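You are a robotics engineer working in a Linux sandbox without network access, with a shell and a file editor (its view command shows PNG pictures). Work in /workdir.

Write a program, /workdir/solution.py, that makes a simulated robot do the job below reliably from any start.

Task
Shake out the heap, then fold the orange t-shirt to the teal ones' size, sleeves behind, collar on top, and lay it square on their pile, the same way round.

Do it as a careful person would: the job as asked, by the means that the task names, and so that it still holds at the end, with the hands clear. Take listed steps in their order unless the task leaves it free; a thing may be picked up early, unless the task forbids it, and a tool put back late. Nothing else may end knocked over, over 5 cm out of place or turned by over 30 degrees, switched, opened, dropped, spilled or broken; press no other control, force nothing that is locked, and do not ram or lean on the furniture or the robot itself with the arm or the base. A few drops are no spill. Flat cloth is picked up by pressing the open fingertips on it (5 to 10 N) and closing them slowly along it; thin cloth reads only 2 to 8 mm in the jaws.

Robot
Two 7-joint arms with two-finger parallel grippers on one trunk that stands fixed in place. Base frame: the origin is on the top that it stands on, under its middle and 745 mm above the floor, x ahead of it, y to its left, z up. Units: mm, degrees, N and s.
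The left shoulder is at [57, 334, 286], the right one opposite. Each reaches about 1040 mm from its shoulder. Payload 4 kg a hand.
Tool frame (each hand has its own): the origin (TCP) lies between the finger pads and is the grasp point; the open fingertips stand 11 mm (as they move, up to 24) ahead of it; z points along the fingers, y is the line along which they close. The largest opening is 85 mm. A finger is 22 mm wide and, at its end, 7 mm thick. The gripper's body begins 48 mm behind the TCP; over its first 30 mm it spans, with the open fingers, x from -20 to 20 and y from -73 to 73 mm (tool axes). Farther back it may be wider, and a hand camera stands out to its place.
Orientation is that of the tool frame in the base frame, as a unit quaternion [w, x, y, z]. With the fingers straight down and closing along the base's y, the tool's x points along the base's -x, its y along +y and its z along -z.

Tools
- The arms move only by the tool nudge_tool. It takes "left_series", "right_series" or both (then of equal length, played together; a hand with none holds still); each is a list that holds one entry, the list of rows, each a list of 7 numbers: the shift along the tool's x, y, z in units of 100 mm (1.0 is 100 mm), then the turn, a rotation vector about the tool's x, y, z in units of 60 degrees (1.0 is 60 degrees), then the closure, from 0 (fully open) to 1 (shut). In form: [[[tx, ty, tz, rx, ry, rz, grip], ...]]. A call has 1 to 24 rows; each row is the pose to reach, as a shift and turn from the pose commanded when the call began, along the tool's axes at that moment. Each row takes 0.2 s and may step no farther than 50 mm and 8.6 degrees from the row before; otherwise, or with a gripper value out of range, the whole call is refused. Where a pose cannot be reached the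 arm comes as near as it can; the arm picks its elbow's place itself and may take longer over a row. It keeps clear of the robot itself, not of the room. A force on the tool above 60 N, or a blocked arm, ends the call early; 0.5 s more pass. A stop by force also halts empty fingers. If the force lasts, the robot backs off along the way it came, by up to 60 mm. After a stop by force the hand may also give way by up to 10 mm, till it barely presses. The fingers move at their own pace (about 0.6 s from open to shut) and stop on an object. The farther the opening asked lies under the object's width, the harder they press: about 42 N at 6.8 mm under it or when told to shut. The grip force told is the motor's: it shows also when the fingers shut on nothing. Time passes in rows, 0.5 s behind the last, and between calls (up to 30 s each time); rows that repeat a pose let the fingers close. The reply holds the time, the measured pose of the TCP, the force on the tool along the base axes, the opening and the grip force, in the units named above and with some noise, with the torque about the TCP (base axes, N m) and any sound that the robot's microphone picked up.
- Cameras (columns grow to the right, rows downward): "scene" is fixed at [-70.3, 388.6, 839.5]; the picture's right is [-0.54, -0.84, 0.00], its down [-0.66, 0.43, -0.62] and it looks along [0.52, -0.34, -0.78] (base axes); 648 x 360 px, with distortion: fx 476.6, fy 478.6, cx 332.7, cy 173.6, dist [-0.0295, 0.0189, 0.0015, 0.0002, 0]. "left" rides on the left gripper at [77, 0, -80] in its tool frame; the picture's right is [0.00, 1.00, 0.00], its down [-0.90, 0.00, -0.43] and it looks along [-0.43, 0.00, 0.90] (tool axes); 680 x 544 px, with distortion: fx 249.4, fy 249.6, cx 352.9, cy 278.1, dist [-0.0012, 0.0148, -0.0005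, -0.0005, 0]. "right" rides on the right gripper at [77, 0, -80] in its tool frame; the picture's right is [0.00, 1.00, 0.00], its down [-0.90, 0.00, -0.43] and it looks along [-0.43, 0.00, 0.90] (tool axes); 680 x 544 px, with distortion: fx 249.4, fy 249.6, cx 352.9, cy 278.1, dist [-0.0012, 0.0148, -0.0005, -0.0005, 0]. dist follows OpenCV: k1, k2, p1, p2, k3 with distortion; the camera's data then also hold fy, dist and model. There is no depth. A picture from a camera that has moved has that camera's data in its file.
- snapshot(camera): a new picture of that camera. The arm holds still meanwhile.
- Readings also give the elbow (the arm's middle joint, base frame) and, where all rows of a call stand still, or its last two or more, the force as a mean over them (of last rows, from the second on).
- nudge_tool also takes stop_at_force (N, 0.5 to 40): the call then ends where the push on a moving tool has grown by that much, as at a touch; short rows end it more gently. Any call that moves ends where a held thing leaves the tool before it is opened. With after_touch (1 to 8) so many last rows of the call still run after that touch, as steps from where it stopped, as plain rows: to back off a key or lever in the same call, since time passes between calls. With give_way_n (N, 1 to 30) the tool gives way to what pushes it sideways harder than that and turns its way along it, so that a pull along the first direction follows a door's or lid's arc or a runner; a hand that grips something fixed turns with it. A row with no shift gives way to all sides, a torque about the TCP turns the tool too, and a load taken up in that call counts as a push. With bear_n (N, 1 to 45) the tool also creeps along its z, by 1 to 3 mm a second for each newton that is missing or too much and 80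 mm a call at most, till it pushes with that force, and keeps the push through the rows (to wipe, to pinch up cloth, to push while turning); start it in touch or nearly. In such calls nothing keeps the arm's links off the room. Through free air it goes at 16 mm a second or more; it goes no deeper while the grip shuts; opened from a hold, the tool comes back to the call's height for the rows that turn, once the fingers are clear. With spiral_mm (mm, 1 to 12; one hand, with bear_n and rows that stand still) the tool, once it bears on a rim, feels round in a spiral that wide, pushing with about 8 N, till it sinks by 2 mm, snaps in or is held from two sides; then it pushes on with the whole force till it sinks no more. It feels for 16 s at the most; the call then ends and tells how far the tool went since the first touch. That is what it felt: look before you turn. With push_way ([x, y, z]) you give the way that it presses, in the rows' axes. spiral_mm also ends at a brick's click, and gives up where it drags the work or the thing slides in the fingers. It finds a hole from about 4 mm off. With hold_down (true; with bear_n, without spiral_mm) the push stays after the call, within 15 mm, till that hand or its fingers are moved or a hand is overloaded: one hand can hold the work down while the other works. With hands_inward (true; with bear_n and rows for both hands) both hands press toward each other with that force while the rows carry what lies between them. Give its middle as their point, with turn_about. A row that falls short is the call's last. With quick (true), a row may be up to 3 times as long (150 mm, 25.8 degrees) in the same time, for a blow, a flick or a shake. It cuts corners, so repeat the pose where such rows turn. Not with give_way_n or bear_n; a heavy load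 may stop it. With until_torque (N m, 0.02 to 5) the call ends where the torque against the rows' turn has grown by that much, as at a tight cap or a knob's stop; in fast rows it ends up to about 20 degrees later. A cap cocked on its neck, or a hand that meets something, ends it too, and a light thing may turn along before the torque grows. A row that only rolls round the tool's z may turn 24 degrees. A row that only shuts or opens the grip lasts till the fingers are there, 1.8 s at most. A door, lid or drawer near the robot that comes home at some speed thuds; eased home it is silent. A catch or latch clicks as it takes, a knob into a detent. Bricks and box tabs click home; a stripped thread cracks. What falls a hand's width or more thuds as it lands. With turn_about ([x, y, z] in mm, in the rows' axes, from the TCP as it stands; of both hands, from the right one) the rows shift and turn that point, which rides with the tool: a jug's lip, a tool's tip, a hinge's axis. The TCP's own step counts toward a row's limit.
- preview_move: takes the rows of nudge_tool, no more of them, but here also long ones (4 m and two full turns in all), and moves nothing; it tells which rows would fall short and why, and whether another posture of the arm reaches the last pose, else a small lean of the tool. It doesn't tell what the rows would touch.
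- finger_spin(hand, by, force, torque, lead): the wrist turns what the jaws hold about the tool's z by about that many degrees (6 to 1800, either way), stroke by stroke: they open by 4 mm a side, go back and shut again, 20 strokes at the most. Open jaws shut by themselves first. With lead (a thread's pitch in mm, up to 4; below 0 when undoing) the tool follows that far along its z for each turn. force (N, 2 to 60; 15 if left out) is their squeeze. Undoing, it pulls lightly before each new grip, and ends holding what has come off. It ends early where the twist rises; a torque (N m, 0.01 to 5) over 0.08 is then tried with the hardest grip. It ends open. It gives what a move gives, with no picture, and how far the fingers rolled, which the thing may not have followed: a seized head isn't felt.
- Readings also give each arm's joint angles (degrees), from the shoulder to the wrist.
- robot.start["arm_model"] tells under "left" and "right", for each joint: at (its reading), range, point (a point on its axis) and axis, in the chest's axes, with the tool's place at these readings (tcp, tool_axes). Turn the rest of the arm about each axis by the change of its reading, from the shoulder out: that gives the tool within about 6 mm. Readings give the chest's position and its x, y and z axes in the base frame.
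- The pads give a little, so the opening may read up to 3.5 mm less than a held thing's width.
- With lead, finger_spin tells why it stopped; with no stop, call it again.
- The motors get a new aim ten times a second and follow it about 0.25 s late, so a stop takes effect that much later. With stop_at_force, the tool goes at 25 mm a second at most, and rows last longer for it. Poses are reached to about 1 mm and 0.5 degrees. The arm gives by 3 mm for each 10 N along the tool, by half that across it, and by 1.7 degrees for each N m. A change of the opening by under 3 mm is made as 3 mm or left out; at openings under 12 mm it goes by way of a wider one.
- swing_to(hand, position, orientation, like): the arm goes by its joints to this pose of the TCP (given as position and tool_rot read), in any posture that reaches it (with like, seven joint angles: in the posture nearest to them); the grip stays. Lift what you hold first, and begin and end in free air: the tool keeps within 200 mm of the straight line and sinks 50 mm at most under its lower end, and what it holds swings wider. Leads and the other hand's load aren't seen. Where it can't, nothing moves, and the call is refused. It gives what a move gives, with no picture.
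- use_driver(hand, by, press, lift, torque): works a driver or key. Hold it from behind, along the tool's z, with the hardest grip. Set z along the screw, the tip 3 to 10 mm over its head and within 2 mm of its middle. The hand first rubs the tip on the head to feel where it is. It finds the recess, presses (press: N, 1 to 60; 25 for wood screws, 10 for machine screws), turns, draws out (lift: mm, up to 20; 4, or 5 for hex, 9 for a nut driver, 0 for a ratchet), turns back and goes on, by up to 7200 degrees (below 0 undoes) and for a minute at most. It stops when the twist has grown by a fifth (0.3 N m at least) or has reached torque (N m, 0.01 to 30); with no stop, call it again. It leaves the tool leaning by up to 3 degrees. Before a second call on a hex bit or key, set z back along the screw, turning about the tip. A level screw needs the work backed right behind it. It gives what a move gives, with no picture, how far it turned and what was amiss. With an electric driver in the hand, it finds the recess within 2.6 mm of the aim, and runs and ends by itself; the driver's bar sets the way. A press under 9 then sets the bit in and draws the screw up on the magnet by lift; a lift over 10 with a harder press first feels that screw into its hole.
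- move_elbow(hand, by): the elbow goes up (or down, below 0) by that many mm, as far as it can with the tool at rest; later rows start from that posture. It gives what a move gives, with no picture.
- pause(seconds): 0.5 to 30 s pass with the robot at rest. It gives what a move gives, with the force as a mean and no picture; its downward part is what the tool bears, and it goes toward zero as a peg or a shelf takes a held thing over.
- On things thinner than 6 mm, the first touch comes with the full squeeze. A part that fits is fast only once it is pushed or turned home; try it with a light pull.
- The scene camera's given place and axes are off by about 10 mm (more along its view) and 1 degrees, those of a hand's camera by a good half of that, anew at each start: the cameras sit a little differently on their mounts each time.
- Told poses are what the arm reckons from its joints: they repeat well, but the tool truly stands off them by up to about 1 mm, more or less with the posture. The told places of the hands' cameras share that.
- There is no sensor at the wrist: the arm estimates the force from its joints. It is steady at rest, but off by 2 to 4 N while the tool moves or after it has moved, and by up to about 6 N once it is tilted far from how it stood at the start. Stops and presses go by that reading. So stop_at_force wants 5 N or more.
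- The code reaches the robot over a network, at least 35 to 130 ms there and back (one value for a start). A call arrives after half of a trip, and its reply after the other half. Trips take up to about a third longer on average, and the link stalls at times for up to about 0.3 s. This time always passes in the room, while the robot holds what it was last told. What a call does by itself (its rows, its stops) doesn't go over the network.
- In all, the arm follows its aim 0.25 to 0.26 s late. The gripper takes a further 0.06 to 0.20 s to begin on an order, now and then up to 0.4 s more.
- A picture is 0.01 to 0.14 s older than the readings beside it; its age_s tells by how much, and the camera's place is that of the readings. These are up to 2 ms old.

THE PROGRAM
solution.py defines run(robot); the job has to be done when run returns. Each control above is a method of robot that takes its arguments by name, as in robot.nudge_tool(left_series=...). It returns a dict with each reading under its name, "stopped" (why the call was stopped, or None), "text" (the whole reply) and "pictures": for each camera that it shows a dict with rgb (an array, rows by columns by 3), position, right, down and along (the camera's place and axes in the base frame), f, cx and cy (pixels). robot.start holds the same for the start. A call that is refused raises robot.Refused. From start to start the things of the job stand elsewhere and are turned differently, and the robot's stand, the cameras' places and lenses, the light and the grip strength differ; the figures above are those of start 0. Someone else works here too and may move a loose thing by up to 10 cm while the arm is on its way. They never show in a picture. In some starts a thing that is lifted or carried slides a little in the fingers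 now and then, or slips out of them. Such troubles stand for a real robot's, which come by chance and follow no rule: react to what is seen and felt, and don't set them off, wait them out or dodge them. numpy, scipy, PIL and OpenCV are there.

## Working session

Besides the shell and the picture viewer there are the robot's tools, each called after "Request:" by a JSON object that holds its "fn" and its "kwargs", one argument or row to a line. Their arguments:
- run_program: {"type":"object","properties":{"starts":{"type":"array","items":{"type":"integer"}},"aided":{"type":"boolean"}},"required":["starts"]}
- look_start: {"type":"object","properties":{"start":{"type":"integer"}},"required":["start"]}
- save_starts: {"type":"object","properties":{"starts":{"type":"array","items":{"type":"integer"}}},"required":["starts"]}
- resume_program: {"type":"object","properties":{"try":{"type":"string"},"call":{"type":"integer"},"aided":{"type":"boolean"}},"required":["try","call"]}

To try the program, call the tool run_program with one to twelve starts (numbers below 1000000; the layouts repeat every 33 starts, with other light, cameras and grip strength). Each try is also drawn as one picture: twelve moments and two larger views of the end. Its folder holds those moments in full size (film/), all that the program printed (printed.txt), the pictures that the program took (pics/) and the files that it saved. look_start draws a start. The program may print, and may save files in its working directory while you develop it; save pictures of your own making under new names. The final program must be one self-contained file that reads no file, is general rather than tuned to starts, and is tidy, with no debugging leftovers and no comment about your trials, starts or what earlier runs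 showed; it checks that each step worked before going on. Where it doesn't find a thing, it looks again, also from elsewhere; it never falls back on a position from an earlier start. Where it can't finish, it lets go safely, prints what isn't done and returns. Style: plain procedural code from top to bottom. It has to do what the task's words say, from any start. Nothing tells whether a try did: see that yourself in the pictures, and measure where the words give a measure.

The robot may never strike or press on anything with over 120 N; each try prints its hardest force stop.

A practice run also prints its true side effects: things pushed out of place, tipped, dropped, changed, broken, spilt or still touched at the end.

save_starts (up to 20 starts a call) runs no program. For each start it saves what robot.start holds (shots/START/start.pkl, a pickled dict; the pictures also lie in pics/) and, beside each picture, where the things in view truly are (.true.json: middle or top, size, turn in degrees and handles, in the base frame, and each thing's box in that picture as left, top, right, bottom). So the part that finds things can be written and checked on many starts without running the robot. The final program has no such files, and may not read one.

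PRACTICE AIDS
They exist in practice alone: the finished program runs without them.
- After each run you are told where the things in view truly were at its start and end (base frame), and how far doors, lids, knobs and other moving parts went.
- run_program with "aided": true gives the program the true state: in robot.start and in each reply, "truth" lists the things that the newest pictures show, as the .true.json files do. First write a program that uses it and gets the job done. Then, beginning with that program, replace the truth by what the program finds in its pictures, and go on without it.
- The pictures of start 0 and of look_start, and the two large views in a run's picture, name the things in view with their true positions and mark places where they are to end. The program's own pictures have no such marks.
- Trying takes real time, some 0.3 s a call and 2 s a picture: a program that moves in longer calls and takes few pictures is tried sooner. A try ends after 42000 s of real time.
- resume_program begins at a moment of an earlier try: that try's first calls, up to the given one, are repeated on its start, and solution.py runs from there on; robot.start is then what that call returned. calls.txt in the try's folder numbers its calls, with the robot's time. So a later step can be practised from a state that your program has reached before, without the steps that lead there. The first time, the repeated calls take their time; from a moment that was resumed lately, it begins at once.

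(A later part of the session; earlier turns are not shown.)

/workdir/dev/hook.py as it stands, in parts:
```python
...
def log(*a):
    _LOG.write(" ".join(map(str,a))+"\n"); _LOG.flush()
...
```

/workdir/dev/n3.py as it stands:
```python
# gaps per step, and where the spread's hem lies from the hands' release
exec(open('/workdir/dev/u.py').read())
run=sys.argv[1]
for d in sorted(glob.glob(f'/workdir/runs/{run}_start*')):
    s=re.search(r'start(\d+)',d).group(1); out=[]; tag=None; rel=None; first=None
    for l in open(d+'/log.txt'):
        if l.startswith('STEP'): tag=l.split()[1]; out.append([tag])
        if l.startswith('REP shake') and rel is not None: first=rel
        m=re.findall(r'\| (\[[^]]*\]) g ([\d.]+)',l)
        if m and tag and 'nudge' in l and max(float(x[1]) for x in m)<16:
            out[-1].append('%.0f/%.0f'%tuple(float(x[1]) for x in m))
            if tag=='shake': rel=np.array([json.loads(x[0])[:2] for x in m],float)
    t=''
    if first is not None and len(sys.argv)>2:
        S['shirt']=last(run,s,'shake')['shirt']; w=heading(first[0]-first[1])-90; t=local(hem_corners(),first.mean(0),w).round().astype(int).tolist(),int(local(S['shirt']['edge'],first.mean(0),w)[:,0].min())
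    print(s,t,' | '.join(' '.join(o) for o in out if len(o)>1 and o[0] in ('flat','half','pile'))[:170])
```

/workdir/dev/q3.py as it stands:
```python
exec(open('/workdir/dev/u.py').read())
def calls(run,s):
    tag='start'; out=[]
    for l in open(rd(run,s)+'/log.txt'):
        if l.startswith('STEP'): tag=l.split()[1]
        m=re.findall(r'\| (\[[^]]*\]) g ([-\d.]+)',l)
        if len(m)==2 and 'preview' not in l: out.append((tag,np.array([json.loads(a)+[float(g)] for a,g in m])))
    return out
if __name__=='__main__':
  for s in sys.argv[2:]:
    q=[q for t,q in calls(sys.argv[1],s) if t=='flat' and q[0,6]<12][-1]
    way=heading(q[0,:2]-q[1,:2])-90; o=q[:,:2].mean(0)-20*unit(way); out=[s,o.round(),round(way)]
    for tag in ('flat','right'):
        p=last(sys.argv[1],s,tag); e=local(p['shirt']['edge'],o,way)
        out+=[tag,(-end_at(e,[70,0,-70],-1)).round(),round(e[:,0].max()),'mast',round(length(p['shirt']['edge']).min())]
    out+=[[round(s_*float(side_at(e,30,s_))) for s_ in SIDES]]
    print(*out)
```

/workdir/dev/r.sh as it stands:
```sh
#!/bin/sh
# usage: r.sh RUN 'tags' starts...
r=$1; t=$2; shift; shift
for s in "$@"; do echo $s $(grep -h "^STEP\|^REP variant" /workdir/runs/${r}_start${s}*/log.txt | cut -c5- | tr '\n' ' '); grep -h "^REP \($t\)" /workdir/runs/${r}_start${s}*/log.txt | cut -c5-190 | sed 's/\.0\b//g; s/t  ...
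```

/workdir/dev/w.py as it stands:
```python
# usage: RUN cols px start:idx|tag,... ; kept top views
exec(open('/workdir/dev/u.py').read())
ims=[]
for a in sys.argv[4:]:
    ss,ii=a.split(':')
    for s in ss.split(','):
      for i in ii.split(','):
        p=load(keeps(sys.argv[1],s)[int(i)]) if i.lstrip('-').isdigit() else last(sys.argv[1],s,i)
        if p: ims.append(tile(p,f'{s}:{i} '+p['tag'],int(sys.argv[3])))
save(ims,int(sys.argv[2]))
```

Request:
{"fn": "run_program", "kwargs": {
  "starts": [264,272,274,275,276,284,285,286,287,289,292,295]
}}

```text
start 264: the program ran to its end; ended at 279 s after 169 calls; force stops 0; side effects: none; picture: runs/020_start264/film.png
truly, at the start (base frame, mm): orange t-shirt middle [182.0, 73.0, 31.0], its own corners (two of the hem, then the upper outer ends) [[212.0, 56.0, 8.0], [200.0, 80.0, 1.0], [209.0, 173.0, 1.0], [125.0, -13.0, 2.0]], the middle of its top edge [141.0, 95.0, 2.0], 21% lying open; folded teal t-shirt middle [468.0, 211.0, 36.0], turned 71.0 degrees; folded teal t-shirt middle [474.0, 220.0, 15.0], turned 69.0 degrees; linen tray middle [471.0, 215.0, 6.0], turned 70.0 degrees
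truly, at the end (base frame, mm): orange t-shirt middle [482.0, 205.0, 63.0], its own corners (two of the hem, then the upper outer ends) [[374.0, 194.0, 54.0], [419.0, 259.0, 53.0], [473.0, 195.0, 62.0], [454.0, 240.0, 74.0]], the middle of its top edge [371.0, 234.0, 48.0], 26% lying open; folded teal t-shirt middle [469.0, 213.0, 36.0], turned 71.0 degrees; folded teal t-shirt middle [474.0, 222.0, 15.0], turned 68.0 degrees; linen tray middle [472.0, 217.0, 6.0], turned 70.0 degrees

start 272: the program ran to its end; ended at 593 s after 349 calls; force stops 0; side effects: none; picture: runs/020_start272/film.png
truly, at the start (base frame, mm): orange t-shirt middle [430.0, -153.0, 31.0], its own corners (two of the hem, then the upper outer ends) [[456.0, -132.0, 8.0], [430.0, -133.0, 1.0], [347.0, -90.0, 1.0], [488.0, -239.0, 2.0]], the middle of its top edge [394.0, -183.0, 2.0], 21% lying open; folded teal t-shirt middle [437.0, 144.0, 36.0], turned 86.0 degrees; folded teal t-shirt middle [439.0, 156.0, 15.0], turned 84.0 degrees; linen tray middle [439.0, 149.0, 6.0], turned 85.0 degrees; balcony door left sash middle [312.0, -741.0, 362.0], slid to 0.0 (shut 0.0, open 600.0)
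truly, at the end (base frame, mm): orange t-shirt middle [433.0, 148.0, 61.0], its own corners (two of the hem, then the upper outer ends) [[378.0, 88.0, 54.0], [387.0, 210.0, 51.0], [370.0, 129.0, 48.0], [386.0, 159.0, 48.0]], the middle of its top edge [315.0, 170.0, 20.0], 30% lying open; folded teal t-shirt middle [437.0, 145.0, 36.0], turned 86.0 degrees; folded teal t-shirt middle [439.0, 157.0, 15.0], turned 84.0 degrees; linen tray middle [438.0, 150.0, 6.0], turned 85.0 degrees; balcony door left sash middle [312.0, -741.0, 362.0], slid to 0.0 (shut 0.0, open 600.0)
truly, parts that move: balcony door left sash slides from 0 (shut) to 600 (open) mm: 0 at the start, 0 to 0 on the way, 0 at the end
slide_tray: the teal cloth seems to have moved.

start 274: the program ran to its end; ended at 281 s after 165 calls; force stops 0; side effects: none; picture: runs/020_start274/film.png
truly, at the start (base frame, mm): orange t-shirt middle [217.0, 94.0, 31.0], its own corners (two of the hem, then the upper outer ends) [[249.0, 104.0, 8.0], [224.0, 111.0, 1.0], [162.0, 182.0, 1.0], [241.0, -7.0, 2.0]], the middle of its top edge [173.0, 78.0, 2.0], 21% lying open; folded teal t-shirt middle [280.0, 311.0, 36.0], turned 86.0 degrees; folded teal t-shirt middle [282.0, 323.0, 15.0], turned 84.0 degrees; linen tray middle [282.0, 316.0, 6.0], turned 85.0 degrees
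truly, at the end (base frame, mm): orange t-shirt middle [296.0, 310.0, 64.0], its own corners (two of the hem, then the upper outer ends) [[209.0, 274.0, 57.0], [232.0, 358.0, 56.0], [268.0, 321.0, 59.0], [263.0, 330.0, 52.0]], the middle of its top edge [175.0, 307.0, 48.0], 27% lying open; folded teal t-shirt middle [281.0, 310.0, 36.0], turned 86.0 degrees; folded teal t-shirt middle [283.0, 323.0, 15.0], turned 83.0 degrees; linen tray middle [283.0, 315.0, 6.0], turned 85.0 degrees
truly, parts that move: balcony door left sash slides from 0 (shut) to 600 (open) mm: 0 at the start, 0 to 0 on the way, 0 at the end

start 275: the program ran to its end; ended at 280 s after 164 calls; force stops 0; side effects: none; picture: runs/020_start275/film.png
truly, at the start (base frame, mm): orange t-shirt middle [268.0, -88.0, 31.0], its own corners (two of the hem, then the upper outer ends) [[291.0, -112.0, 8.0], [287.0, -86.0, 1.0], [324.0, 0.0, 1.0], [187.0, -152.0, 2.0]], the middle of its top edge [235.0, -54.0, 2.0], 22% lying open; folded teal t-shirt middle [542.0, 69.0, 36.0], turned 64.0 degrees; folded teal t-shirt middle [544.0, 74.0, 15.0], turned 61.0 degrees; linen tray middle [545.0, 73.0, 6.0], turned 63.0 degrees
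truly, at the end (base frame, mm): orange t-shirt middle [549.0, 67.0, 62.0], its own corners (two of the hem, then the upper outer ends) [[460.0, 51.0, 54.0], [489.0, 140.0, 50.0], [543.0, 59.0, 62.0], [519.0, 104.0, 59.0]], the middle of its top edge [442.0, 121.0, 48.0], 27% lying open; folded teal t-shirt middle [542.0, 69.0, 36.0], turned 64.0 degrees; folded teal t-shirt middle [544.0, 74.0, 15.0], turned 62.0 degrees; linen tray middle [545.0, 73.0, 6.0], turned 63.0 degrees

start 276: the program ran to its end; ended at 282 s after 166 calls; force stops 0; side effects: none; picture: runs/020_start276/film.png
truly, at the start (base frame, mm): orange t-shirt middle [245.0, -120.0, 31.0], its own corners (two of the hem, then the upper outer ends) [[279.0, -123.0, 8.0], [258.0, -106.0, 1.0], [226.0, -18.0, 1.0], [229.0, -223.0, 2.0]], the middle of its top edge [198.0, -118.0, 2.0], 21% lying open; balcony door left sash middle [211.0, -741.0, 362.0], slid to 0.0 (shut 0.0, open 600.0); folded teal t-shirt middle [307.0, 165.0, 36.0], turned 105.0 degrees; folded teal t-shirt middle [304.0, 167.0, 15.0], turned 102.0 degrees; linen tray middle [307.0, 170.0, 6.0], turned 104.0 degrees
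truly, at the end (base frame, mm): orange t-shirt middle [316.0, 168.0, 62.0], its own corners (two of the hem, then the upper outer ends) [[261.0, 116.0, 66.0], [210.0, 187.0, 50.0], [305.0, 135.0, 69.0], [320.0, 183.0, 62.0]], the middle of its top edge [197.0, 131.0, 48.0], 28% lying open; folded teal t-shirt middle [304.0, 166.0, 36.0], turned 104.0 degrees; folded teal t-shirt middle [302.0, 168.0, 15.0], turned 102.0 degrees; linen tray middle [304.0, 171.0, 6.0], turned 103.0 degrees
truly, parts that move: balcony door left sash slides from 0 (shut) to 600 (open) mm: 0 at the start, 0 to 0 on the way, 0 at the end

start 284: the program ran to its end; ended at 363 s after 218 calls; force stops 0; side effects: none; picture: runs/020_start284/film.png
truly, at the start (base frame, mm): orange t-shirt middle [236.0, 29.0, 31.0], its own corners (two of the hem, then the upper outer ends) [[267.0, 44.0, 8.0], [240.0, 48.0, 1.0], [169.0, 109.0, 1.0], [273.0, -67.0, 2.0]], the middle of its top edge [194.0, 8.0, 2.0], 21% lying open; folded teal t-shirt middle [276.0, 345.0, 36.0], turned 90.0 degrees; folded teal t-shirt middle [277.0, 354.0, 15.0], turned 87.0 degrees; linen tray middle [277.0, 350.0, 6.0], turned 89.0 degrees
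truly, at the end (base frame, mm): orange t-shirt middle [286.0, 348.0, 58.0], its own corners (two of the hem, then the upper outer ends) [[151.0, 278.0, 44.0], [159.0, 388.0, 57.0], [259.0, 339.0, 57.0], [245.0, 355.0, 52.0]], the middle of its top edge [202.0, 344.0, 56.0], 32% lying open; folded teal t-shirt middle [278.0, 345.0, 36.0], turned 90.0 degrees; folded teal t-shirt middle [278.0, 354.0, 15.0], turned 87.0 degrees; linen tray middle [278.0, 350.0, 6.0], turned 89.0 degrees
truly, parts that move: balcony door left sash slides from 0 (shut) to 600 (open) mm: 0 at the start, 0 to 0 on the way, 0 at the end
Not done: the shirt is not quite the size of the others.

start 285: the program ran to its end; ended at 228 s after 129 calls; force stops 0; side effects: none; picture: runs/020_start285/film.png
truly, at the start (base frame, mm): orange t-shirt middle [456.0, -146.0, 31.0], its own corners (two of the hem, then the upper outer ends) [[490.0, -139.0, 8.0], [465.0, -129.0, 1.0], [410.0, -53.0, 1.0], [470.0, -249.0, 2.0]], the middle of its top edge [411.0, -157.0, 2.0], 21% lying open; balcony door left sash middle [362.0, -691.0, 362.0], slid to 0.0 (shut 0.0, open 600.0); folded teal t-shirt middle [546.0, 201.0, 36.0], turned 105.0 degrees; folded teal t-shirt middle [544.0, 203.0, 15.0], turned 103.0 degrees; linen tray middle [546.0, 206.0, 6.0], turned 104.0 degrees
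truly, at the end (base frame, mm): orange t-shirt middle [562.0, 203.0, 63.0], its own corners (two of the hem, then the upper outer ends) [[492.0, 151.0, 53.0], [453.0, 247.0, 51.0], [496.0, 197.0, 59.0], [505.0, 202.0, 52.0]], the middle of its top edge [458.0, 155.0, 48.0], 28% lying open; folded teal t-shirt middle [546.0, 201.0, 36.0], turned 105.0 degrees; folded teal t-shirt middle [544.0, 203.0, 15.0], turned 103.0 degrees; linen tray middle [546.0, 206.0, 6.0], turned 104.0 degrees
truly, parts that move: balcony door left sash slides from 0 (shut) to 600 (open) mm: 0 at the start, 0 to 0 on the way, 0 at the end

start 286: the program ran to its end; ended at 291 s after 169 calls; force stops 0; side effects: none; picture: runs/020_start286/film.png
truly, at the start (base frame, mm): orange t-shirt middle [159.0, -158.0, 31.0], its own corners (two of the hem, then the upper outer ends) [[191.0, -168.0, 8.0], [175.0, -147.0, 1.0], [165.0, -54.0, 1.0], [119.0, -254.0, 2.0]], the middle of its top edge [113.0, -145.0, 2.0], 22% lying open; folded teal t-shirt middle [371.0, 1.0, 36.0], turned 40.0 degrees; folded teal t-shirt middle [382.0, 9.0, 15.0], turned 37.0 degrees; linen tray middle [376.0, 3.0, 6.0], turned 39.0 degrees
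truly, at the end (base frame, mm): orange t-shirt middle [372.0, -1.0, 58.0], its own corners (two of the hem, then the upper outer ends) [[238.0, 2.0, 40.0], [387.0, 105.0, 51.0], [324.0, 4.0, 62.0], [373.0, 46.0, 52.0]], the middle of its top edge [283.0, 85.0, 49.0], 31% lying open; folded teal t-shirt middle [367.0, 4.0, 36.0], turned 40.0 degrees; folded teal t-shirt middle [378.0, 12.0, 15.0], turned 37.0 degrees; linen tray middle [372.0, 6.0, 6.0], turned 38.0 degrees
Not done: the shirt is not quite the size of the others.

start 287: the program ran to its end; ended at 312 s after 174 calls; force stops 0; side effects: none; picture: runs/020_start287/film.png
truly, at the start (base frame, mm): orange t-shirt middle [166.0, -194.0, 31.0], its own corners (two of the hem, then the upper outer ends) [[200.0, -195.0, 8.0], [178.0, -179.0, 1.0], [143.0, -93.0, 1.0], [155.0, -297.0, 2.0]], the middle of its top edge [119.0, -194.0, 2.0], 22% lying open; folded teal t-shirt middle [396.0, 33.0, 36.0], turned 51.0 degrees; folded teal t-shirt middle [398.0, 38.0, 15.0], turned 49.0 degrees; linen tray middle [400.0, 37.0, 6.0], turned 50.0 degrees
truly, at the end (base frame, mm): orange t-shirt middle [409.0, 24.0, 63.0], its own corners (two of the hem, then the upper outer ends) [[300.0, 26.0, 52.0], [388.0, 116.0, 57.0], [390.0, 21.0, 70.0], [386.0, 57.0, 59.0]], the middle of its top edge [319.0, 107.0, 48.0], 28% lying open; linen tray middle [400.0, 37.0, 6.0], turned 50.0 degrees

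start 289: the program ran to its end; ended at 314 s after 180 calls; force stops 0; side effects: none; picture: runs/020_start289/film.png
truly, at the start (base frame, mm): orange t-shirt middle [250.0, -95.0, 31.0], its own corners (two of the hem, then the upper outer ends) [[281.0, -109.0, 8.0], [267.0, -87.0, 1.0], [268.0, 7.0, 1.0], [200.0, -186.0, 2.0]], the middle of its top edge [207.0, -77.0, 2.0], 21% lying open; folded teal t-shirt middle [465.0, 171.0, 36.0], turned 44.0 degrees; folded teal t-shirt middle [473.0, 177.0, 15.0], turned 41.0 degrees; linen tray middle [470.0, 174.0, 6.0], turned 43.0 degrees
truly, at the end (base frame, mm): orange t-shirt middle [468.0, 168.0, 62.0], its own corners (two of the hem, then the upper outer ends) [[376.0, 209.0, 65.0], [444.0, 249.0, 55.0], [471.0, 168.0, 63.0], [468.0, 223.0, 75.0]], the middle of its top edge [396.0, 249.0, 48.0], 26% lying open; folded teal t-shirt middle [462.0, 174.0, 36.0], turned 44.0 degrees; folded teal t-shirt middle [470.0, 180.0, 15.0], turned 41.0 degrees; linen tray middle [467.0, 176.0, 6.0], turned 43.0 degrees
truly, parts that move: balcony door left sash slides from 0 (shut) to 600 (open) mm: 0 at the start, 0 to 0 on the way, 0 at the end
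slide_tray: the teal cloth seems to have moved.

start 292: the program ran to its end; ended at 234 s after 130 calls; force stops 0; side effects: none; picture: runs/020_start292/film.png
truly, at the start (base frame, mm): orange t-shirt middle [393.0, -122.0, 31.0], its own corners (two of the hem, then the upper outer ends) [[426.0, -116.0, 8.0], [402.0, -105.0, 1.0], [350.0, -27.0, 1.0], [402.0, -225.0, 2.0]], the middle of its top edge [346.0, -131.0, 2.0], 21% lying open; folded teal t-shirt middle [377.0, 199.0, 36.0], turned 109.0 degrees; folded teal t-shirt middle [375.0, 204.0, 15.0], turned 106.0 degrees; linen tray middle [377.0, 204.0, 6.0], turned 107.0 degrees; balcony door left sash middle [262.0, -691.0, 362.0], slid to 0.0 (shut 0.0, open 600.0)
truly, at the end (base frame, mm): orange t-shirt middle [391.0, 207.0, 64.0], its own corners (two of the hem, then the upper outer ends) [[337.0, 123.0, 59.0], [284.0, 222.0, 53.0], [386.0, 263.0, 56.0], [340.0, 195.0, 66.0]], the middle of its top edge [276.0, 173.0, 48.0], 28% lying open; folded teal t-shirt middle [377.0, 199.0, 36.0], turned 109.0 degrees; folded teal t-shirt middle [375.0, 204.0, 15.0], turned 106.0 degrees; linen tray middle [377.0, 204.0, 6.0], turned 107.0 degrees
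truly, parts that move: balcony door left sash slides from 0 (shut) to 600 (open) mm: 0 at the start, 0 to 0 on the way, 0 at the end

start 295: the program ran to its end; ended at 534 s after 476 calls; force stops 29, the hardest at 119 N; side effects: linen tray tipped; child pile tipped; linen tray was pushed out of place; child pile was pushed out of place; child pile was pushed out of place; picture: runs/020_start295/film.png
truly, at the start (base frame, mm): orange t-shirt middle [320.0, 101.0, 31.0], its own corners (two of the hem, then the upper outer ends) [[354.0, 100.0, 8.0], [332.0, 115.0, 1.0], [298.0, 203.0, 1.0], [308.0, -2.0, 2.0]], the middle of its top edge [273.0, 101.0, 2.0], 21% lying open; folded teal t-shirt middle [314.0, 346.0, 36.0], turned 98.0 degrees; folded teal t-shirt middle [311.0, 349.0, 15.0], turned 95.0 degrees; linen tray middle [314.0, 351.0, 6.0], turned 97.0 degrees
truly, at the end (base frame, mm): orange t-shirt middle [372.0, 8.0, 28.0], its own corners (two of the hem, then the upper outer ends) [[460.0, -59.0, 3.0], [414.0, 194.0, 38.0], [426.0, 93.0, 37.0], [424.0, -173.0, 1.0]], the middle of its top edge [283.0, 14.0, 24.0], 34% lying open; folded teal t-shirt middle [285.0, 371.0, 9.0], turned 125.0 degrees; linen tray middle [361.0, 239.0, 28.0], turned 7.0 degrees; balcony door left sash middle [212.0, -541.0, 362.0], slid to 0.0 (shut 0.0, open 600.0)
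truly, parts that move: balcony door left sash slides from 0 (shut) to 600 (open) mm: 0 at the start, 0 to 0 on the way, 0 at the end
n row 4 (left hand): the force on the tool passed its limit at 75 N (the readings are from after the stop); the commanded pose is now the measured one.
shake_out: stopped in row 4 (left hand): the force on the tool passed its limit at 106 N (the readings are from after the stop); the commanded pose is now the measured one.
shake_out: stopped in row 4 (left hand): the force on the tool passed its limit at 86 N (the readings are from after the stop); the commanded pose is now the measured one.
shake_out: stopped in row 4 (left hand): the force on the tool passed its limit at 95 N (the readings are from after the stop); the commanded pose is now the measured one.
shake_out: stopped in row 4 (left hand): the force on the tool passed its limit at 97 N (the readings are from after the stop); the commanded pose is now the measured one.
shake_out: stopped in row 4 (left hand): the force on the tool passed its limit at 75 N (the readings are from after the stop); the commanded pose is now the measured one.
shake_out: stopped in row 4 (left hand): the force on the tool passed its limit at 85 N (the readings are from after the stop); the commanded pose is now the measured one.
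shake_out: stopped in row 4 (left hand): the force on the tool passed its limit at 86 N (the readings are from after the stop); the commanded pose is now the measured one.
shake_out: stopped in row 4 (left hand): the force on the tool passed its limit at 85 N (the readings are from after the stop); the commanded pose is now the measured one.
shake_out: stopped in row 4 (left hand): the force on the tool passed its limit at 95 N (the readings are from after the stop); the commanded pose is now the measured one.
shake_out: stopped in row 4 (left hand): the force on the tool passed its limit at 82 N (the readings are from after the stop); the commanded pose is now the measured one.
shake_out: stopped in row 4 (left hand): the force on the tool passed its limit at 112 N (the readings are from after the stop); the commanded pose is now the measured one.
shake_out: stopped in row 4 (left hand): the force on the tool passed its limit at 118 N (the readings are from after the stop); the commanded pose is now the measured one.
shake_out: stopped in row 4 (left hand): the force on the tool passed its limit at 118 N (the readings are from after the stop); the commanded pose is now the measured one.
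Not done: the shirt is not spread flat.
slide_tray: a hand holds nothing.
slide_tray: a hand holds nothing.
```

```bash
cd /workdir; sh dev/r.sh 020 'half\|pile' 264 272 274 275 276 284 285 286 287 289 292; python3 dev/w.py 020 4 400 264,272,274,275,276,284,285,286,287,289,292:pile 295:1;  grep -v "TRUTH\|preview" runs/020_start295/log.txt | sed 's/ sw [0-9]* j \[[^]]*\]//g; s/real [0-9]* //' | cut -c1-170 | awk '/^STEP tray/{c++} c>=1' | head -40
```

```text
264 tray shake flat left right half pile tray
half 224 [169,169,170,165,161] pile 232 [176,187,181,174,170] beyond [[2,-5],[-8,10]] 2.8 T T collar [111,2] 
272 tray shake flat shake flat flat shake flat shake flat flat left right half pile pile tray tray
half 229 [176,169,166,172,155] pile 247 [169,176,179,175,170] beyond [[-6,23],[-3,-5]] 1.4 F T collar [116,-16] pile 229 [202,209,198,191,176] beyond [[-13,9],[14,6]] -1.6 T T collar [109,-10] 
274 tray shake flat left right half pile tray
half 225 [182,180,181,201,173] pile 228 [171,195,185,176,182] beyond [[-8,7],[-0,13]] 3.8 T T collar [105,2] 
275 tray shake flat left right half pile tray
half 216 [173,173,170,170,171] pile 230 [168,189,184,174,168] beyond [[-5,8],[-1,3]] 1.7 T T collar [114,-8] 
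276 tray shake flat left right half pile tray
half 214 [185,186,182,178,172] pile 233 [177,194,191,191,184] beyond [[-4,11],[-2,12]] 1.6 T T collar [114,0] 
284 shake flat left right half pile pile pile pile
half 210 [184,179,181,181,176] pile 226 [198,213,198,189,183] beyond [[-6,2],[-0,27]] 1.9 F T collar [109,-2] pile 220 [217,210,203,193,186] beyond [[-13,2],[4,26]] 4.5 F T collar [105,18] pile 226 [210,219,207,195,186] beyond [[-10,10],[8,31]] 3 F T collar [108,-12] pile 230 [199,231,222,201,188] beyond [[-9,5],[20,25]] -1.9 T F collar [109,30] 
285 shake flat left right half pile
half 214 [180,175,178,183,175] pile 231 [203,201,194,186,181] beyond [[8,-4],[2,19]] 2 T T collar [113,14] 
286 tray shake flat left right half pile tray
half 213 [186,189,188,187,185] pile 237 [187,208,214,194,186] beyond [[-4,14],[17,10]] 3.7 T T collar [118,6] 
287 tray shake flat left right half pile tray
half 221 [188,180,179,176,159] pile 230 [179,203,187,184,181] beyond [[-1,4],[5,10]] -3.1 T T collar [114,0] 
289 tray shake flat left right half pile tray tray
half 210 [184,184,184,184,180] pile 220 [184,187,183,184,180] beyond [[-10,-3],[-3,5]] 3 T T collar [106,-20] 
292 shake flat left right half pile
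half 214 [189,190,193,199,172] pile 223 [183,209,189,182,184] beyond [[-8,0],[7,13]] 0.2 T T collar [109,-8] 
STEP tray
REP tray [311. 352.] 7 to [311. 392.] 7
22 nudge_tool t=65.8 | [429, 430, 288, 122, 4, 5] g 64.4 F [0, 2, -1] | [365, -16, 380, 258, 0, -1] g 85.3 F [0, -1, 0]
23 swing_to t=68.0 | [428, 430, 288, 122, 4, 5] g 64.4 F [0, -1, 0] | [365, -16, 380, 258, 0, -1] g 85.3 F [0, -1, 0]
24 nudge_tool t=69.0 | [364, 453, 197, 154, 4, 9] g 43.2 F [1, 0, 0] | [417, -98, 430, 245, -1, -1] g 85.3 F [-1, 0, -1]
25 nudge_tool t=70.7 | [298, 474, 105, 187, 3, 13] g 22.3 F [0, -1, 0] | [464, -182, 480, 233, -7, 0] g 85.3 F [-2, 0, -1]
28 nudge_tool t=73.8 | [294, 471, 6, 187, 2, 13] g 6.1 F [1, 0, 1] | [464, -184, 380, 233, -2, 0] g 85.3 F [0, -2, 1]
29 nudge_tool t=75.3 | [295, 511, 6, 187, 2, 13] g 6.1 F [-1, -3, 0] | [465, -184, 380, 233, 0, 0] g 85.3 F [-1, -1, -1]
30 nudge_tool t=77.1 | [295, 511, 9, 187, 2, 13] g 20.2 F [-1, 0, -1] | [465, -184, 382, 233, 0, 0] g 85.3 F [0, 0, -2]
31 nudge_tool t=78.6 | [291, 540, 120, 187, 2, 14] g 20.2 F [0, 0, -1] | [465, -183, 380, 233, 0, 0] g 85.3 F [-1, -1, 0]
32 nudge_tool t=79.7 | [309, 505, 190, 158, 7, 9] g 42.1 F [0, 0, -2] | [465, -184, 380, 233, 0, 0] g 85.3 F [-1, -1, 0]
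33 nudge_tool t=80.7 | [333, 467, 260, 128, 13, 8] g 64.1 F [-1, 0, -2] | [465, -184, 380, 233, 0, 0] g 85.3 F [-1, -1, 0]
34 nudge_tool t=81.7 | [336, 422, 330, 98, 18, 5] g 85.3 F [-1, 2, 1] | [465, -184, 380, 233, 0, 0] g 85.3 F [-1, -1, 0]
36 nudge_tool t=83.1 | [384, 442, 346, 98, 14, 5] g 85.3 F [0, -2, -2] | [417, -98, 364, 245, 0, 0] g 85.3 F [0, -1, 0]
37 nudge_tool t=84.9 | [425, 461, 362, 99, 7, 3] g 85.3 F [-1, 0, -2] | [368, -16, 348, 257, 0, 0] g 85.3 F [1, -1, 1]
38 nudge_tool t=85.8 | [464, 478, 378, 100, 1, 0] g 85.3 F [0, 1, -2] | [315, 67, 332, 270, 0, 0] g 85.3 F [1, -3, 2]
REP heap t 86 cov 0.87 [110.  88.] 41.16019967331869 [585. 615. 215. 475.]
STEP shake
40 nudge_tool t=88.6 | [422, 401, 285, 100, 6, 4] g 72.0 F [0, 0, -2] | [324, 45, 253, 273, -1, -4] g 72.0 F [0, -1, 2]
41 nudge_tool t=89.7 | [368, 316, 192, 101, 9, 6] g 58.0 F [-1, 0, -1] | [332, 22, 176, 276, -1, -7] g 58.7 F [0, -1, 1]
42 nudge_tool t=91.0 | [298, 234, 99, 100, 4, 4] g 45.4 F [0, 2, -1] | [339, 1, 99, 280, 0, -10] g 44.6 F [-1, -1, 1]
46 nudge_tool t=95.4 | [297, 231, 4, 100, 0, -2] g 6.5 F [0, 0, 7] | [340, -2, 3, 278, 1, -8] g 4.3 F [-2, 1, 7]
47 nudge_tool t=98.2 | [420, 139, 369, 90, 5, -4] g 3.2 F [-1, 0, -4] | [420, -139, 372, 268, 3, 1] g 4.3 F [0, 0, -1]
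48 nudge_tool t=102.0 | [421, 216, 350, 90, 7, -3] g 3.2 F [0, -1, -4] | [420, -216, 351, 268, 6, 2] g 4.3 F [-2, 2, 0]
50 nudge_tool t=106.3 | [420, 212, 320, 90, 5, -2] g 3.2 F [-1, 0, -2] | [419, -212, 321, 270, 4, 2] g 4.3 F [-3, 0, 1]
52 nudge_tool t=108.8 | [518, 226, 285, 95, 2, -1] g 3.2 F [0, -3, -2] | [554, -206, 287, 275, 1, 1] g 4.3 F [0, 0, 1]
53 nudge_tool t=110.5 | [360, 202, 207, 96, 1, -2] g 3.2 F [0, -1, 0] | [394, -206, 184, 275, 3, 2] g 4.3 F [1, 0, 1] !! ['stops so far: 1, the hardest at 96 N', 'stopped
SETBACK shake_out: stopped in row 6 (left hand): the force on the tool passed its limit at 96 N (the readings are from after the stop); the commanded pose is now the meas
55 nudge_tool t=113.1 | [416, 111, 69, 90, 4, -4] g 3.2 F [0, 0, 0] | [415, -110, 69, 270, 5, -4] g 4.3 F [-1, -3, 1] !! ['stops so far: 1, the hardest at 96 N']
56 nudge_tool t=114.8 | [415, 111, 72, 90, 3, -4] g 30.2 F [0, -1, -3] | [415, -111, 72, 270, 4, -4] g 30.2 F [0, -2, -1] !! ['stops so far: 1, the hardest at 96 N']
57 nudge_tool t=116.0 | [419, 105, 149, 90, 3, -4] g 30.2 F [0, -1, 0] | [421, -116, 149, 270, 4, -4] g 30.2 F [-1, -1, -1] !! ['stops so far: 1, the hardest at 96 N']
58 nudge_tool t=117.3 | [440, 163, 226, 94, 3, -2] g 48.2 F [1, -1, -1] | [385, -119, 230, 272, 3, 0] g 48.2 F [0, -2, 0] !! ['stops so far: 1, the hardest at 96 N']
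59 nudge_tool t=118.3 | [459, 181, 303, 98, 1, -1] g 67.3 F [0, 1, -1] | [352, -79, 309, 273, 5, 3] g 66.2 F [0, -2, 0] !! ['stops so far: 1, the hardest at 96 N']
60 nudge_tool t=119.2 | [465, 183, 379, 102, 0, 0] g 85.3 F [0, 1, -4] | [322, -31, 390, 275, 3, 4] g 85.3 F [-1, -2, 1] !! ['stops so far: 1, the hardest at 96 N']
62 nudge_tool t=120.7 | [480, 223, 380, 105, 0, 0] g 85.3 F [1, 1, -1] | [330, -21, 389, 275, 3, 3] g 85.3 F [0, -3, 0] !! ['stops so far: 1, the hardest at 96 N']
63 nudge_tool t=121.8 | [486, 250, 380, 109, 0, 0] g 85.3 F [-1, 0, 0] | [341, -1, 389, 275, 1, 1] g 85.3 F [-1, -3, 0] !! ['stops so far: 1, the hardest at 96 N']
64 nudge_tool t=122.9 | [483, 255, 380, 112, 0, 0] g 85.3 F [1, 1, -1] | [366, 42, 389, 275, 0, 0] g 85.3 F [-1, -3, 1] !! ['stops so far: 1, the hardest at 96 N']
REP shake t 123 cov 1.45 hem 362 edge -119
STEP shake
66 nudge_tool t=124.8 | [454, 251, 287, 106, 2, 1] g 72.4 F [1, -2, 0] | [368, -23, 293, 274, 0, -3] g 72.4 F [1, -2, 0] !! ['stops so far: 1, the hardest at 96 N']
```

View /workdir/pics/v.png

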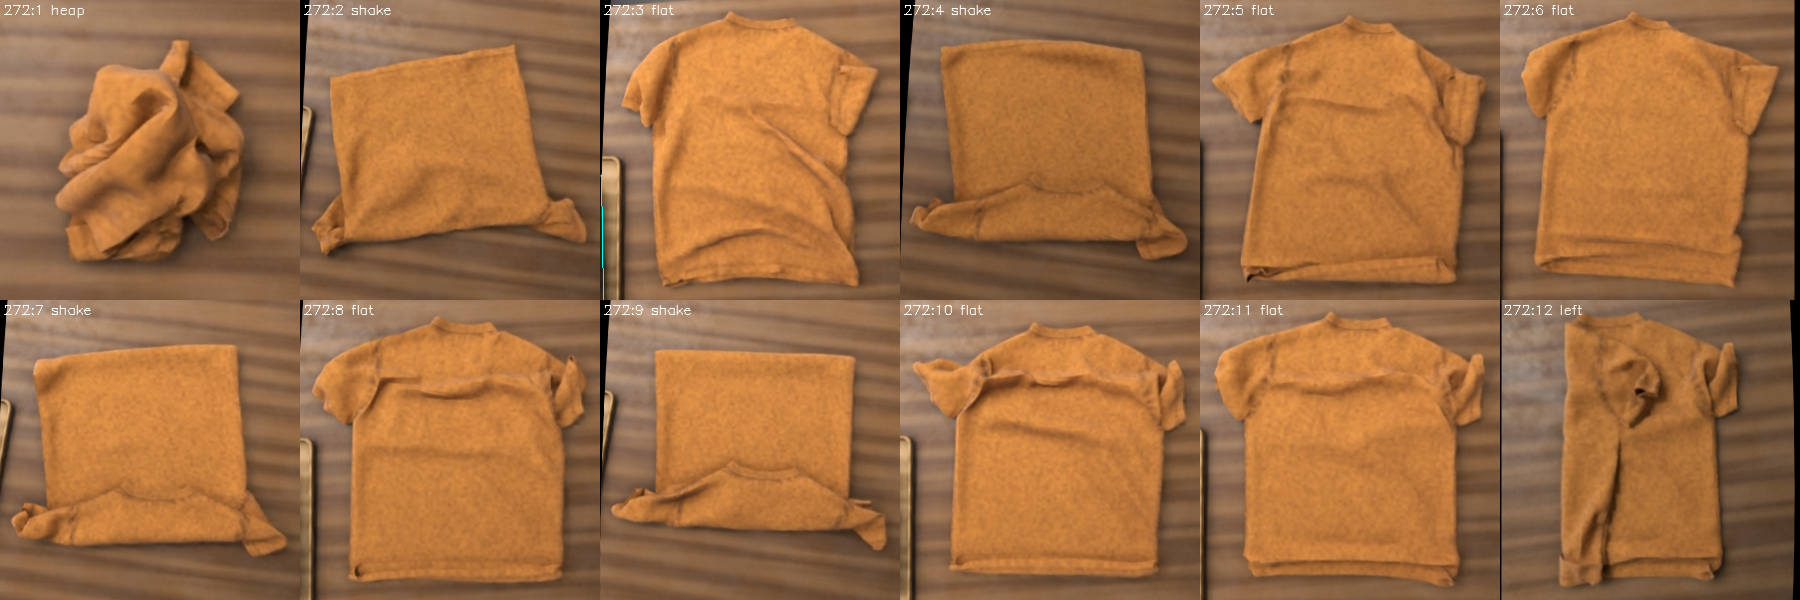

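View /workdir/runs/020_start295/film.png

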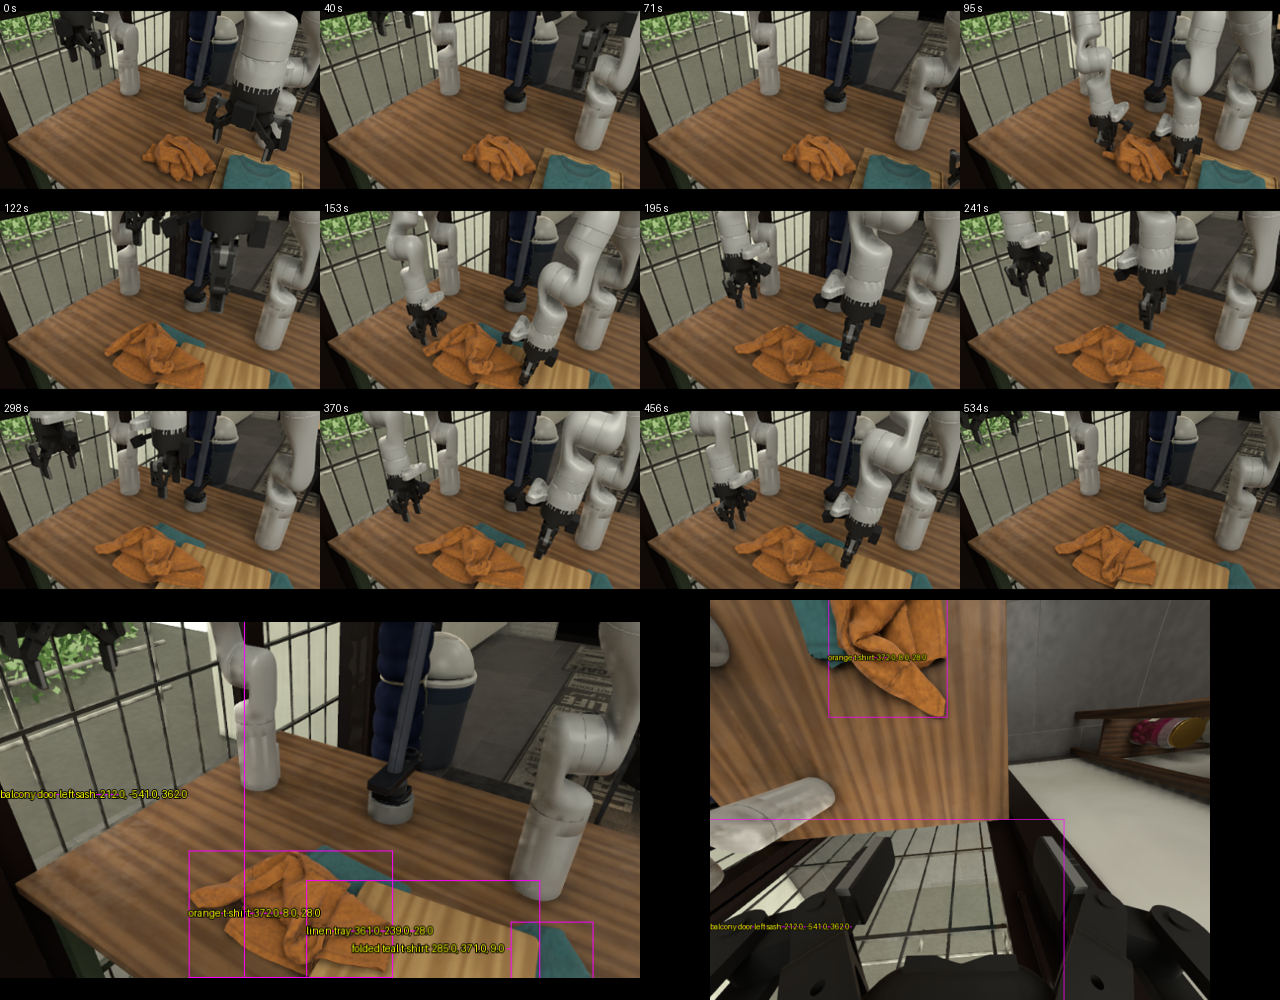

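```bash
cd /workdir
python3 dev/w.py 020 6 300 272:1,2,3,4,5,6,7,8,9,10,11,12; grep "^REP \(flat\|shake\|heap\|tray\)" runs/020_start272/log.txt | sed 's/\.0\b//g' | cut -c1-150; python3 dev/n3.py 020 | head -30 | cut -c1-220
```

```text
REP heap t 44 cov 0.79 [110.  89.] 37.266645917796666 [685. 415. 110. 675.]
REP tray [438. 148.] -5 to [318. 288.] -5
REP heap t 77 cov 0.79 [110.  89.] 37.266645917796666 [685. 415. 110. 675.]
REP shake t 116 cov 2.57 hem 298 edge -104
REP flat t 144 cov 3.39 tall 404 edge -26 [151, 157, 161, 207, 155] [156, 151, 142, 167, 130] hem [-18, 1, -3]
REP shake t 175 cov 2.85 hem 314 edge -134
REP flat t 209 cov 3.23 tall 380 edge -73 [117, 166, 126, 84, 110] [154, 189, 237, 223, 167] hem [48, -2, 5]
REP flat t 239 cov 3.48 tall 405 edge -71 [159, 152, 132, 125, 131] [151, 179, 208, 258, 139] hem [32, 0, -28]
REP shake t 271 cov 2.82 hem 315 edge -114
REP flat t 302 cov 3.38 tall 385 edge -68 [159, 161, 164, 229, 170] [163, 158, 156, 178, 163] hem [-13, 0, 8]
REP shake t 329 cov 2.68 hem 323 edge -140
REP flat t 361 cov 3.26 tall 379 edge -77 [158, 158, 160, 204, 129] [161, 159, 160, 190, 176] hem [-4, -0, 7]
REP flat t 395 cov 3.41 tall 384 edge -80 [157, 161, 166, 215, 177] [167, 159, 153, 184, 183] hem [-12, -0, -5]
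REP tray [319. 287.] -6 to [438. 148.] -5
REP tray [317. 287.] -5 to [438. 148.] -5
264  flat 3/4 3/4 3/4 3/4 | half 4/5 4/4 | pile 7/6 7/6 7/6
272  flat 4/3 4/3 4/3 4/3 | flat 4/6 4/4 4/4 4/4 | flat 5/5 5/4 5/4 5/4 | flat 5/6 4/6 4/6 4/6 | flat 6/4 6/4 6/4 6/4 | flat 4/6 4/6 4/6 4/6 | half 3/3 3/3 | pile 6/7 6/6 6/6 
274  flat 5/4 3/4 3/4 3/4 | half 6/4 3/2 | pile 8/8 7/7 7/7
275  flat 6/4 4/4 4/4 4/4 | half 7/5 4/5 | pile 7/8 6/7 6/8
276  flat 5/3 3/3 3/3 3/3 | half 4/3 4/3 | pile 6/8 6/8 6/8
284  flat 5/3 5/3 4/3 4/3 | half 6/3 3/3 | pile 8/8 7/6 7/6 | pile 7/8 7/8 7/7 | pile 7/7 6/7 6/6 | pile 8/7 7/7 7/6
285  flat 3/4 3/2 3/2 3/2 | half 5/7 5/4 | pile 6/7 6/7 6/7
286  flat 6/7 3/3 3/3 3/3 | half 3/3 2/3 | pile 7/7 6/6 6/6
287  flat 4/4 4/4 4/4 4/4 | half 4/4 4/4 | pile 7/7 7/6 7/6
289  flat 5/4 4/4 4/4 4/4 | half 2/3 2/3 | pile 7/7 6/7 6/7
292  flat 5/4 3/4 3/4 3/4 | half 5/5 5/3 | pile 7/7 7/6 7/7
295  
```

View /workdir/pics/v.png

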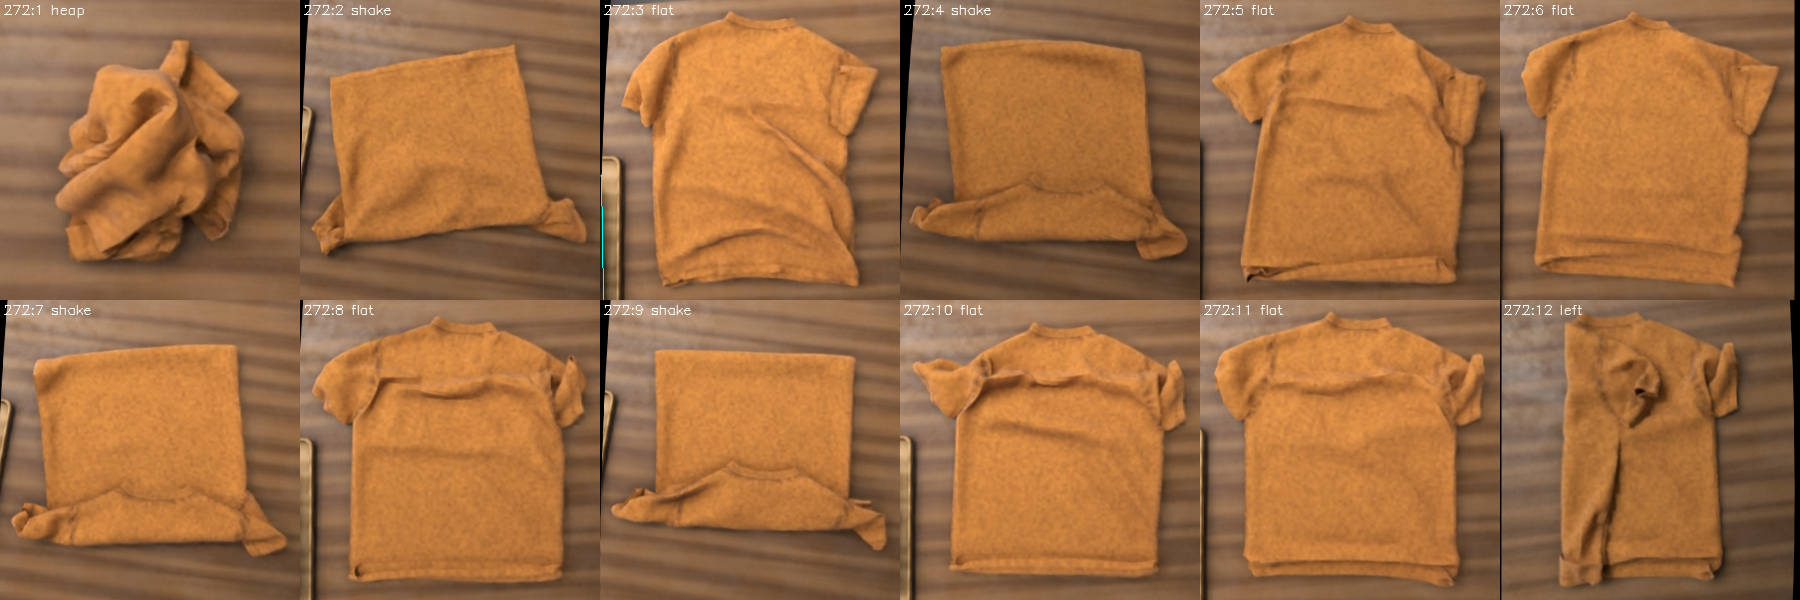

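```bash
cd /workdir && cat > dev/lg.sh <<'E'
#!/bin/sh
# usage: lg.sh RUN start tag nth lines
awk "/^STEP $3/{c++} c>=$4" /workdir/runs/$1_start$2*/log.txt | grep -v "TRUTH\|preview" | sed 's/ sw [0-9]* j \[[^]]*\]//g; s/real [0-9]* //; s/nudge_tool //; s/, /,/g; s/!! ..stops so far[^]]*N.\]//' | cut -c1-${6:-150} | head -${5:-14}
E
sh dev/lg.sh 020 272 flat 1 16; sed -i 's/-20\*unit/-45*unit/' dev/q3.py; python3 dev/q3.py 020 264 274 275 276 284 285 286 287 289 292 | cut -c1-75; python3 dev/w.py 020 5 360 264,274,275,276,284,285,286,287,289,292:flat,right
```

```text
STEP flat
60 t=118.7 | [475,165,285,117,1,0] g 72.4 F [-2,-2,-2] | [461,-125,293,278,1,1] g 72.4 F [0,0,-1]
61 t=119.8 | [483,143,191,111,0,0] g 58.4 F [0,0,-1] | [514,-145,196,282,0,0] g 58.4 F [-2,1,1]
62 t=121.1 | [494,109,98,105,-1,0] g 45.2 F [-2,0,-1] | [565,-152,100,285,-1,0] g 45.2 F [0,-1,1]
66 t=124.9 | [493,108,2,105,-1,3] g 3.6 F [-1,0,5] | [565,-152,2,285,-1,1] g 2.8 F [1,2,7]
67 t=128.3 | [740,43,445,85,-32,10] g 3.6 F [-1,-1,-3] | [717,-234,445,265,-23,-2] g 2.8 F [-2,3,-1]
68 t=134.0 | [564,58,365,85,-14,6] g 3.6 F [-3,-1,0] | [540,-218,363,265,-10,-1] g 2.8 F [0,1,0]
69 t=139.1 | [281,79,7,85,-1,1] g 3.6 F [2,-1,4] | [258,-190,7,265,3,2] g 2.8 F [1,0,3]
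70 t=140.0 | [281,79,10,85,-1,1] g 30.4 F [1,0,0] | [257,-190,10,265,2,2] g 30.0 F [1,0,0]
71 t=141.4 | [242,87,113,85,0,0] g 30.4 F [-1,0,-2] | [218,-190,114,265,9,8] g 30.0 F [2,1,1]
72 t=142.6 | [325,120,203,97,5,-4] g 48.4 F [-2,0,-2] | [301,-157,206,265,11,8] g 48.8 F [0,0,1]
73 t=143.5 | [399,153,292,108,4,-3] g 67.2 F [-1,0,0] | [370,-127,298,265,7,4] g 66.8 F [-1,0,0]
74 t=144.5 | [464,184,381,118,2,-1] g 85.2 F [-3,0,0] | [437,-93,390,265,1,1] g 84.8 F [2,0,0]
REP flat t 144 cov 3.39 tall 404 edge -26 [151.0,157.0,161.0,207.0,155.0] [156.0,151.0,142.0,167.0,130.0] hem [-18.0,1.0,-3.0]
STEP shake
76 t=146.3 | [495,161,287,108,0,2] g 72.4 F [0,0,1] | [473,-143,294,266,0,-2] g 72.0 F [1,1,1]
264 [164. 212.] -52 flat [-17. -19. -18.] 424 mast 102 right [-23. -20. -22
274 [105.  -3.] -5 flat [ -5. -10. -12.] 433 mast 95 right [ -6. -11. -15.]
275 [177.  33.] -27 flat [-3. -3. -1.] 431 mast 142 right [-15.  -5.  -1.] 
276 [156. -42.] -5 flat [-11. -13. -13.] 429 mast 146 right [-12. -12. -16.
284 [ 82. -64.] -16 flat [ 2. -0. -3.] 418 mast 97 right [-20. -11. -13.] 4
285 [ 304. -160.] 0 flat [ 1. -0.  0.] 441 mast 306 right [-7. -1. -4.] 435
286 [108.  25.] -21 flat [-14. -14. -14.] 424 mast 78 right [-19. -17. -16.
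287 [100. -13.] -22 flat [ -6.  -8. -10.] 432 mast 89 right [-11. -10. -16.
289 [147.  53.] -27 flat [-12. -10.  -7.] 431 mast 101 right [-17. -12.  -7
292 [ 205. -169.] 5 flat [-10. -14. -19.] 428 mast 192 right [ -8. -13. -15
```

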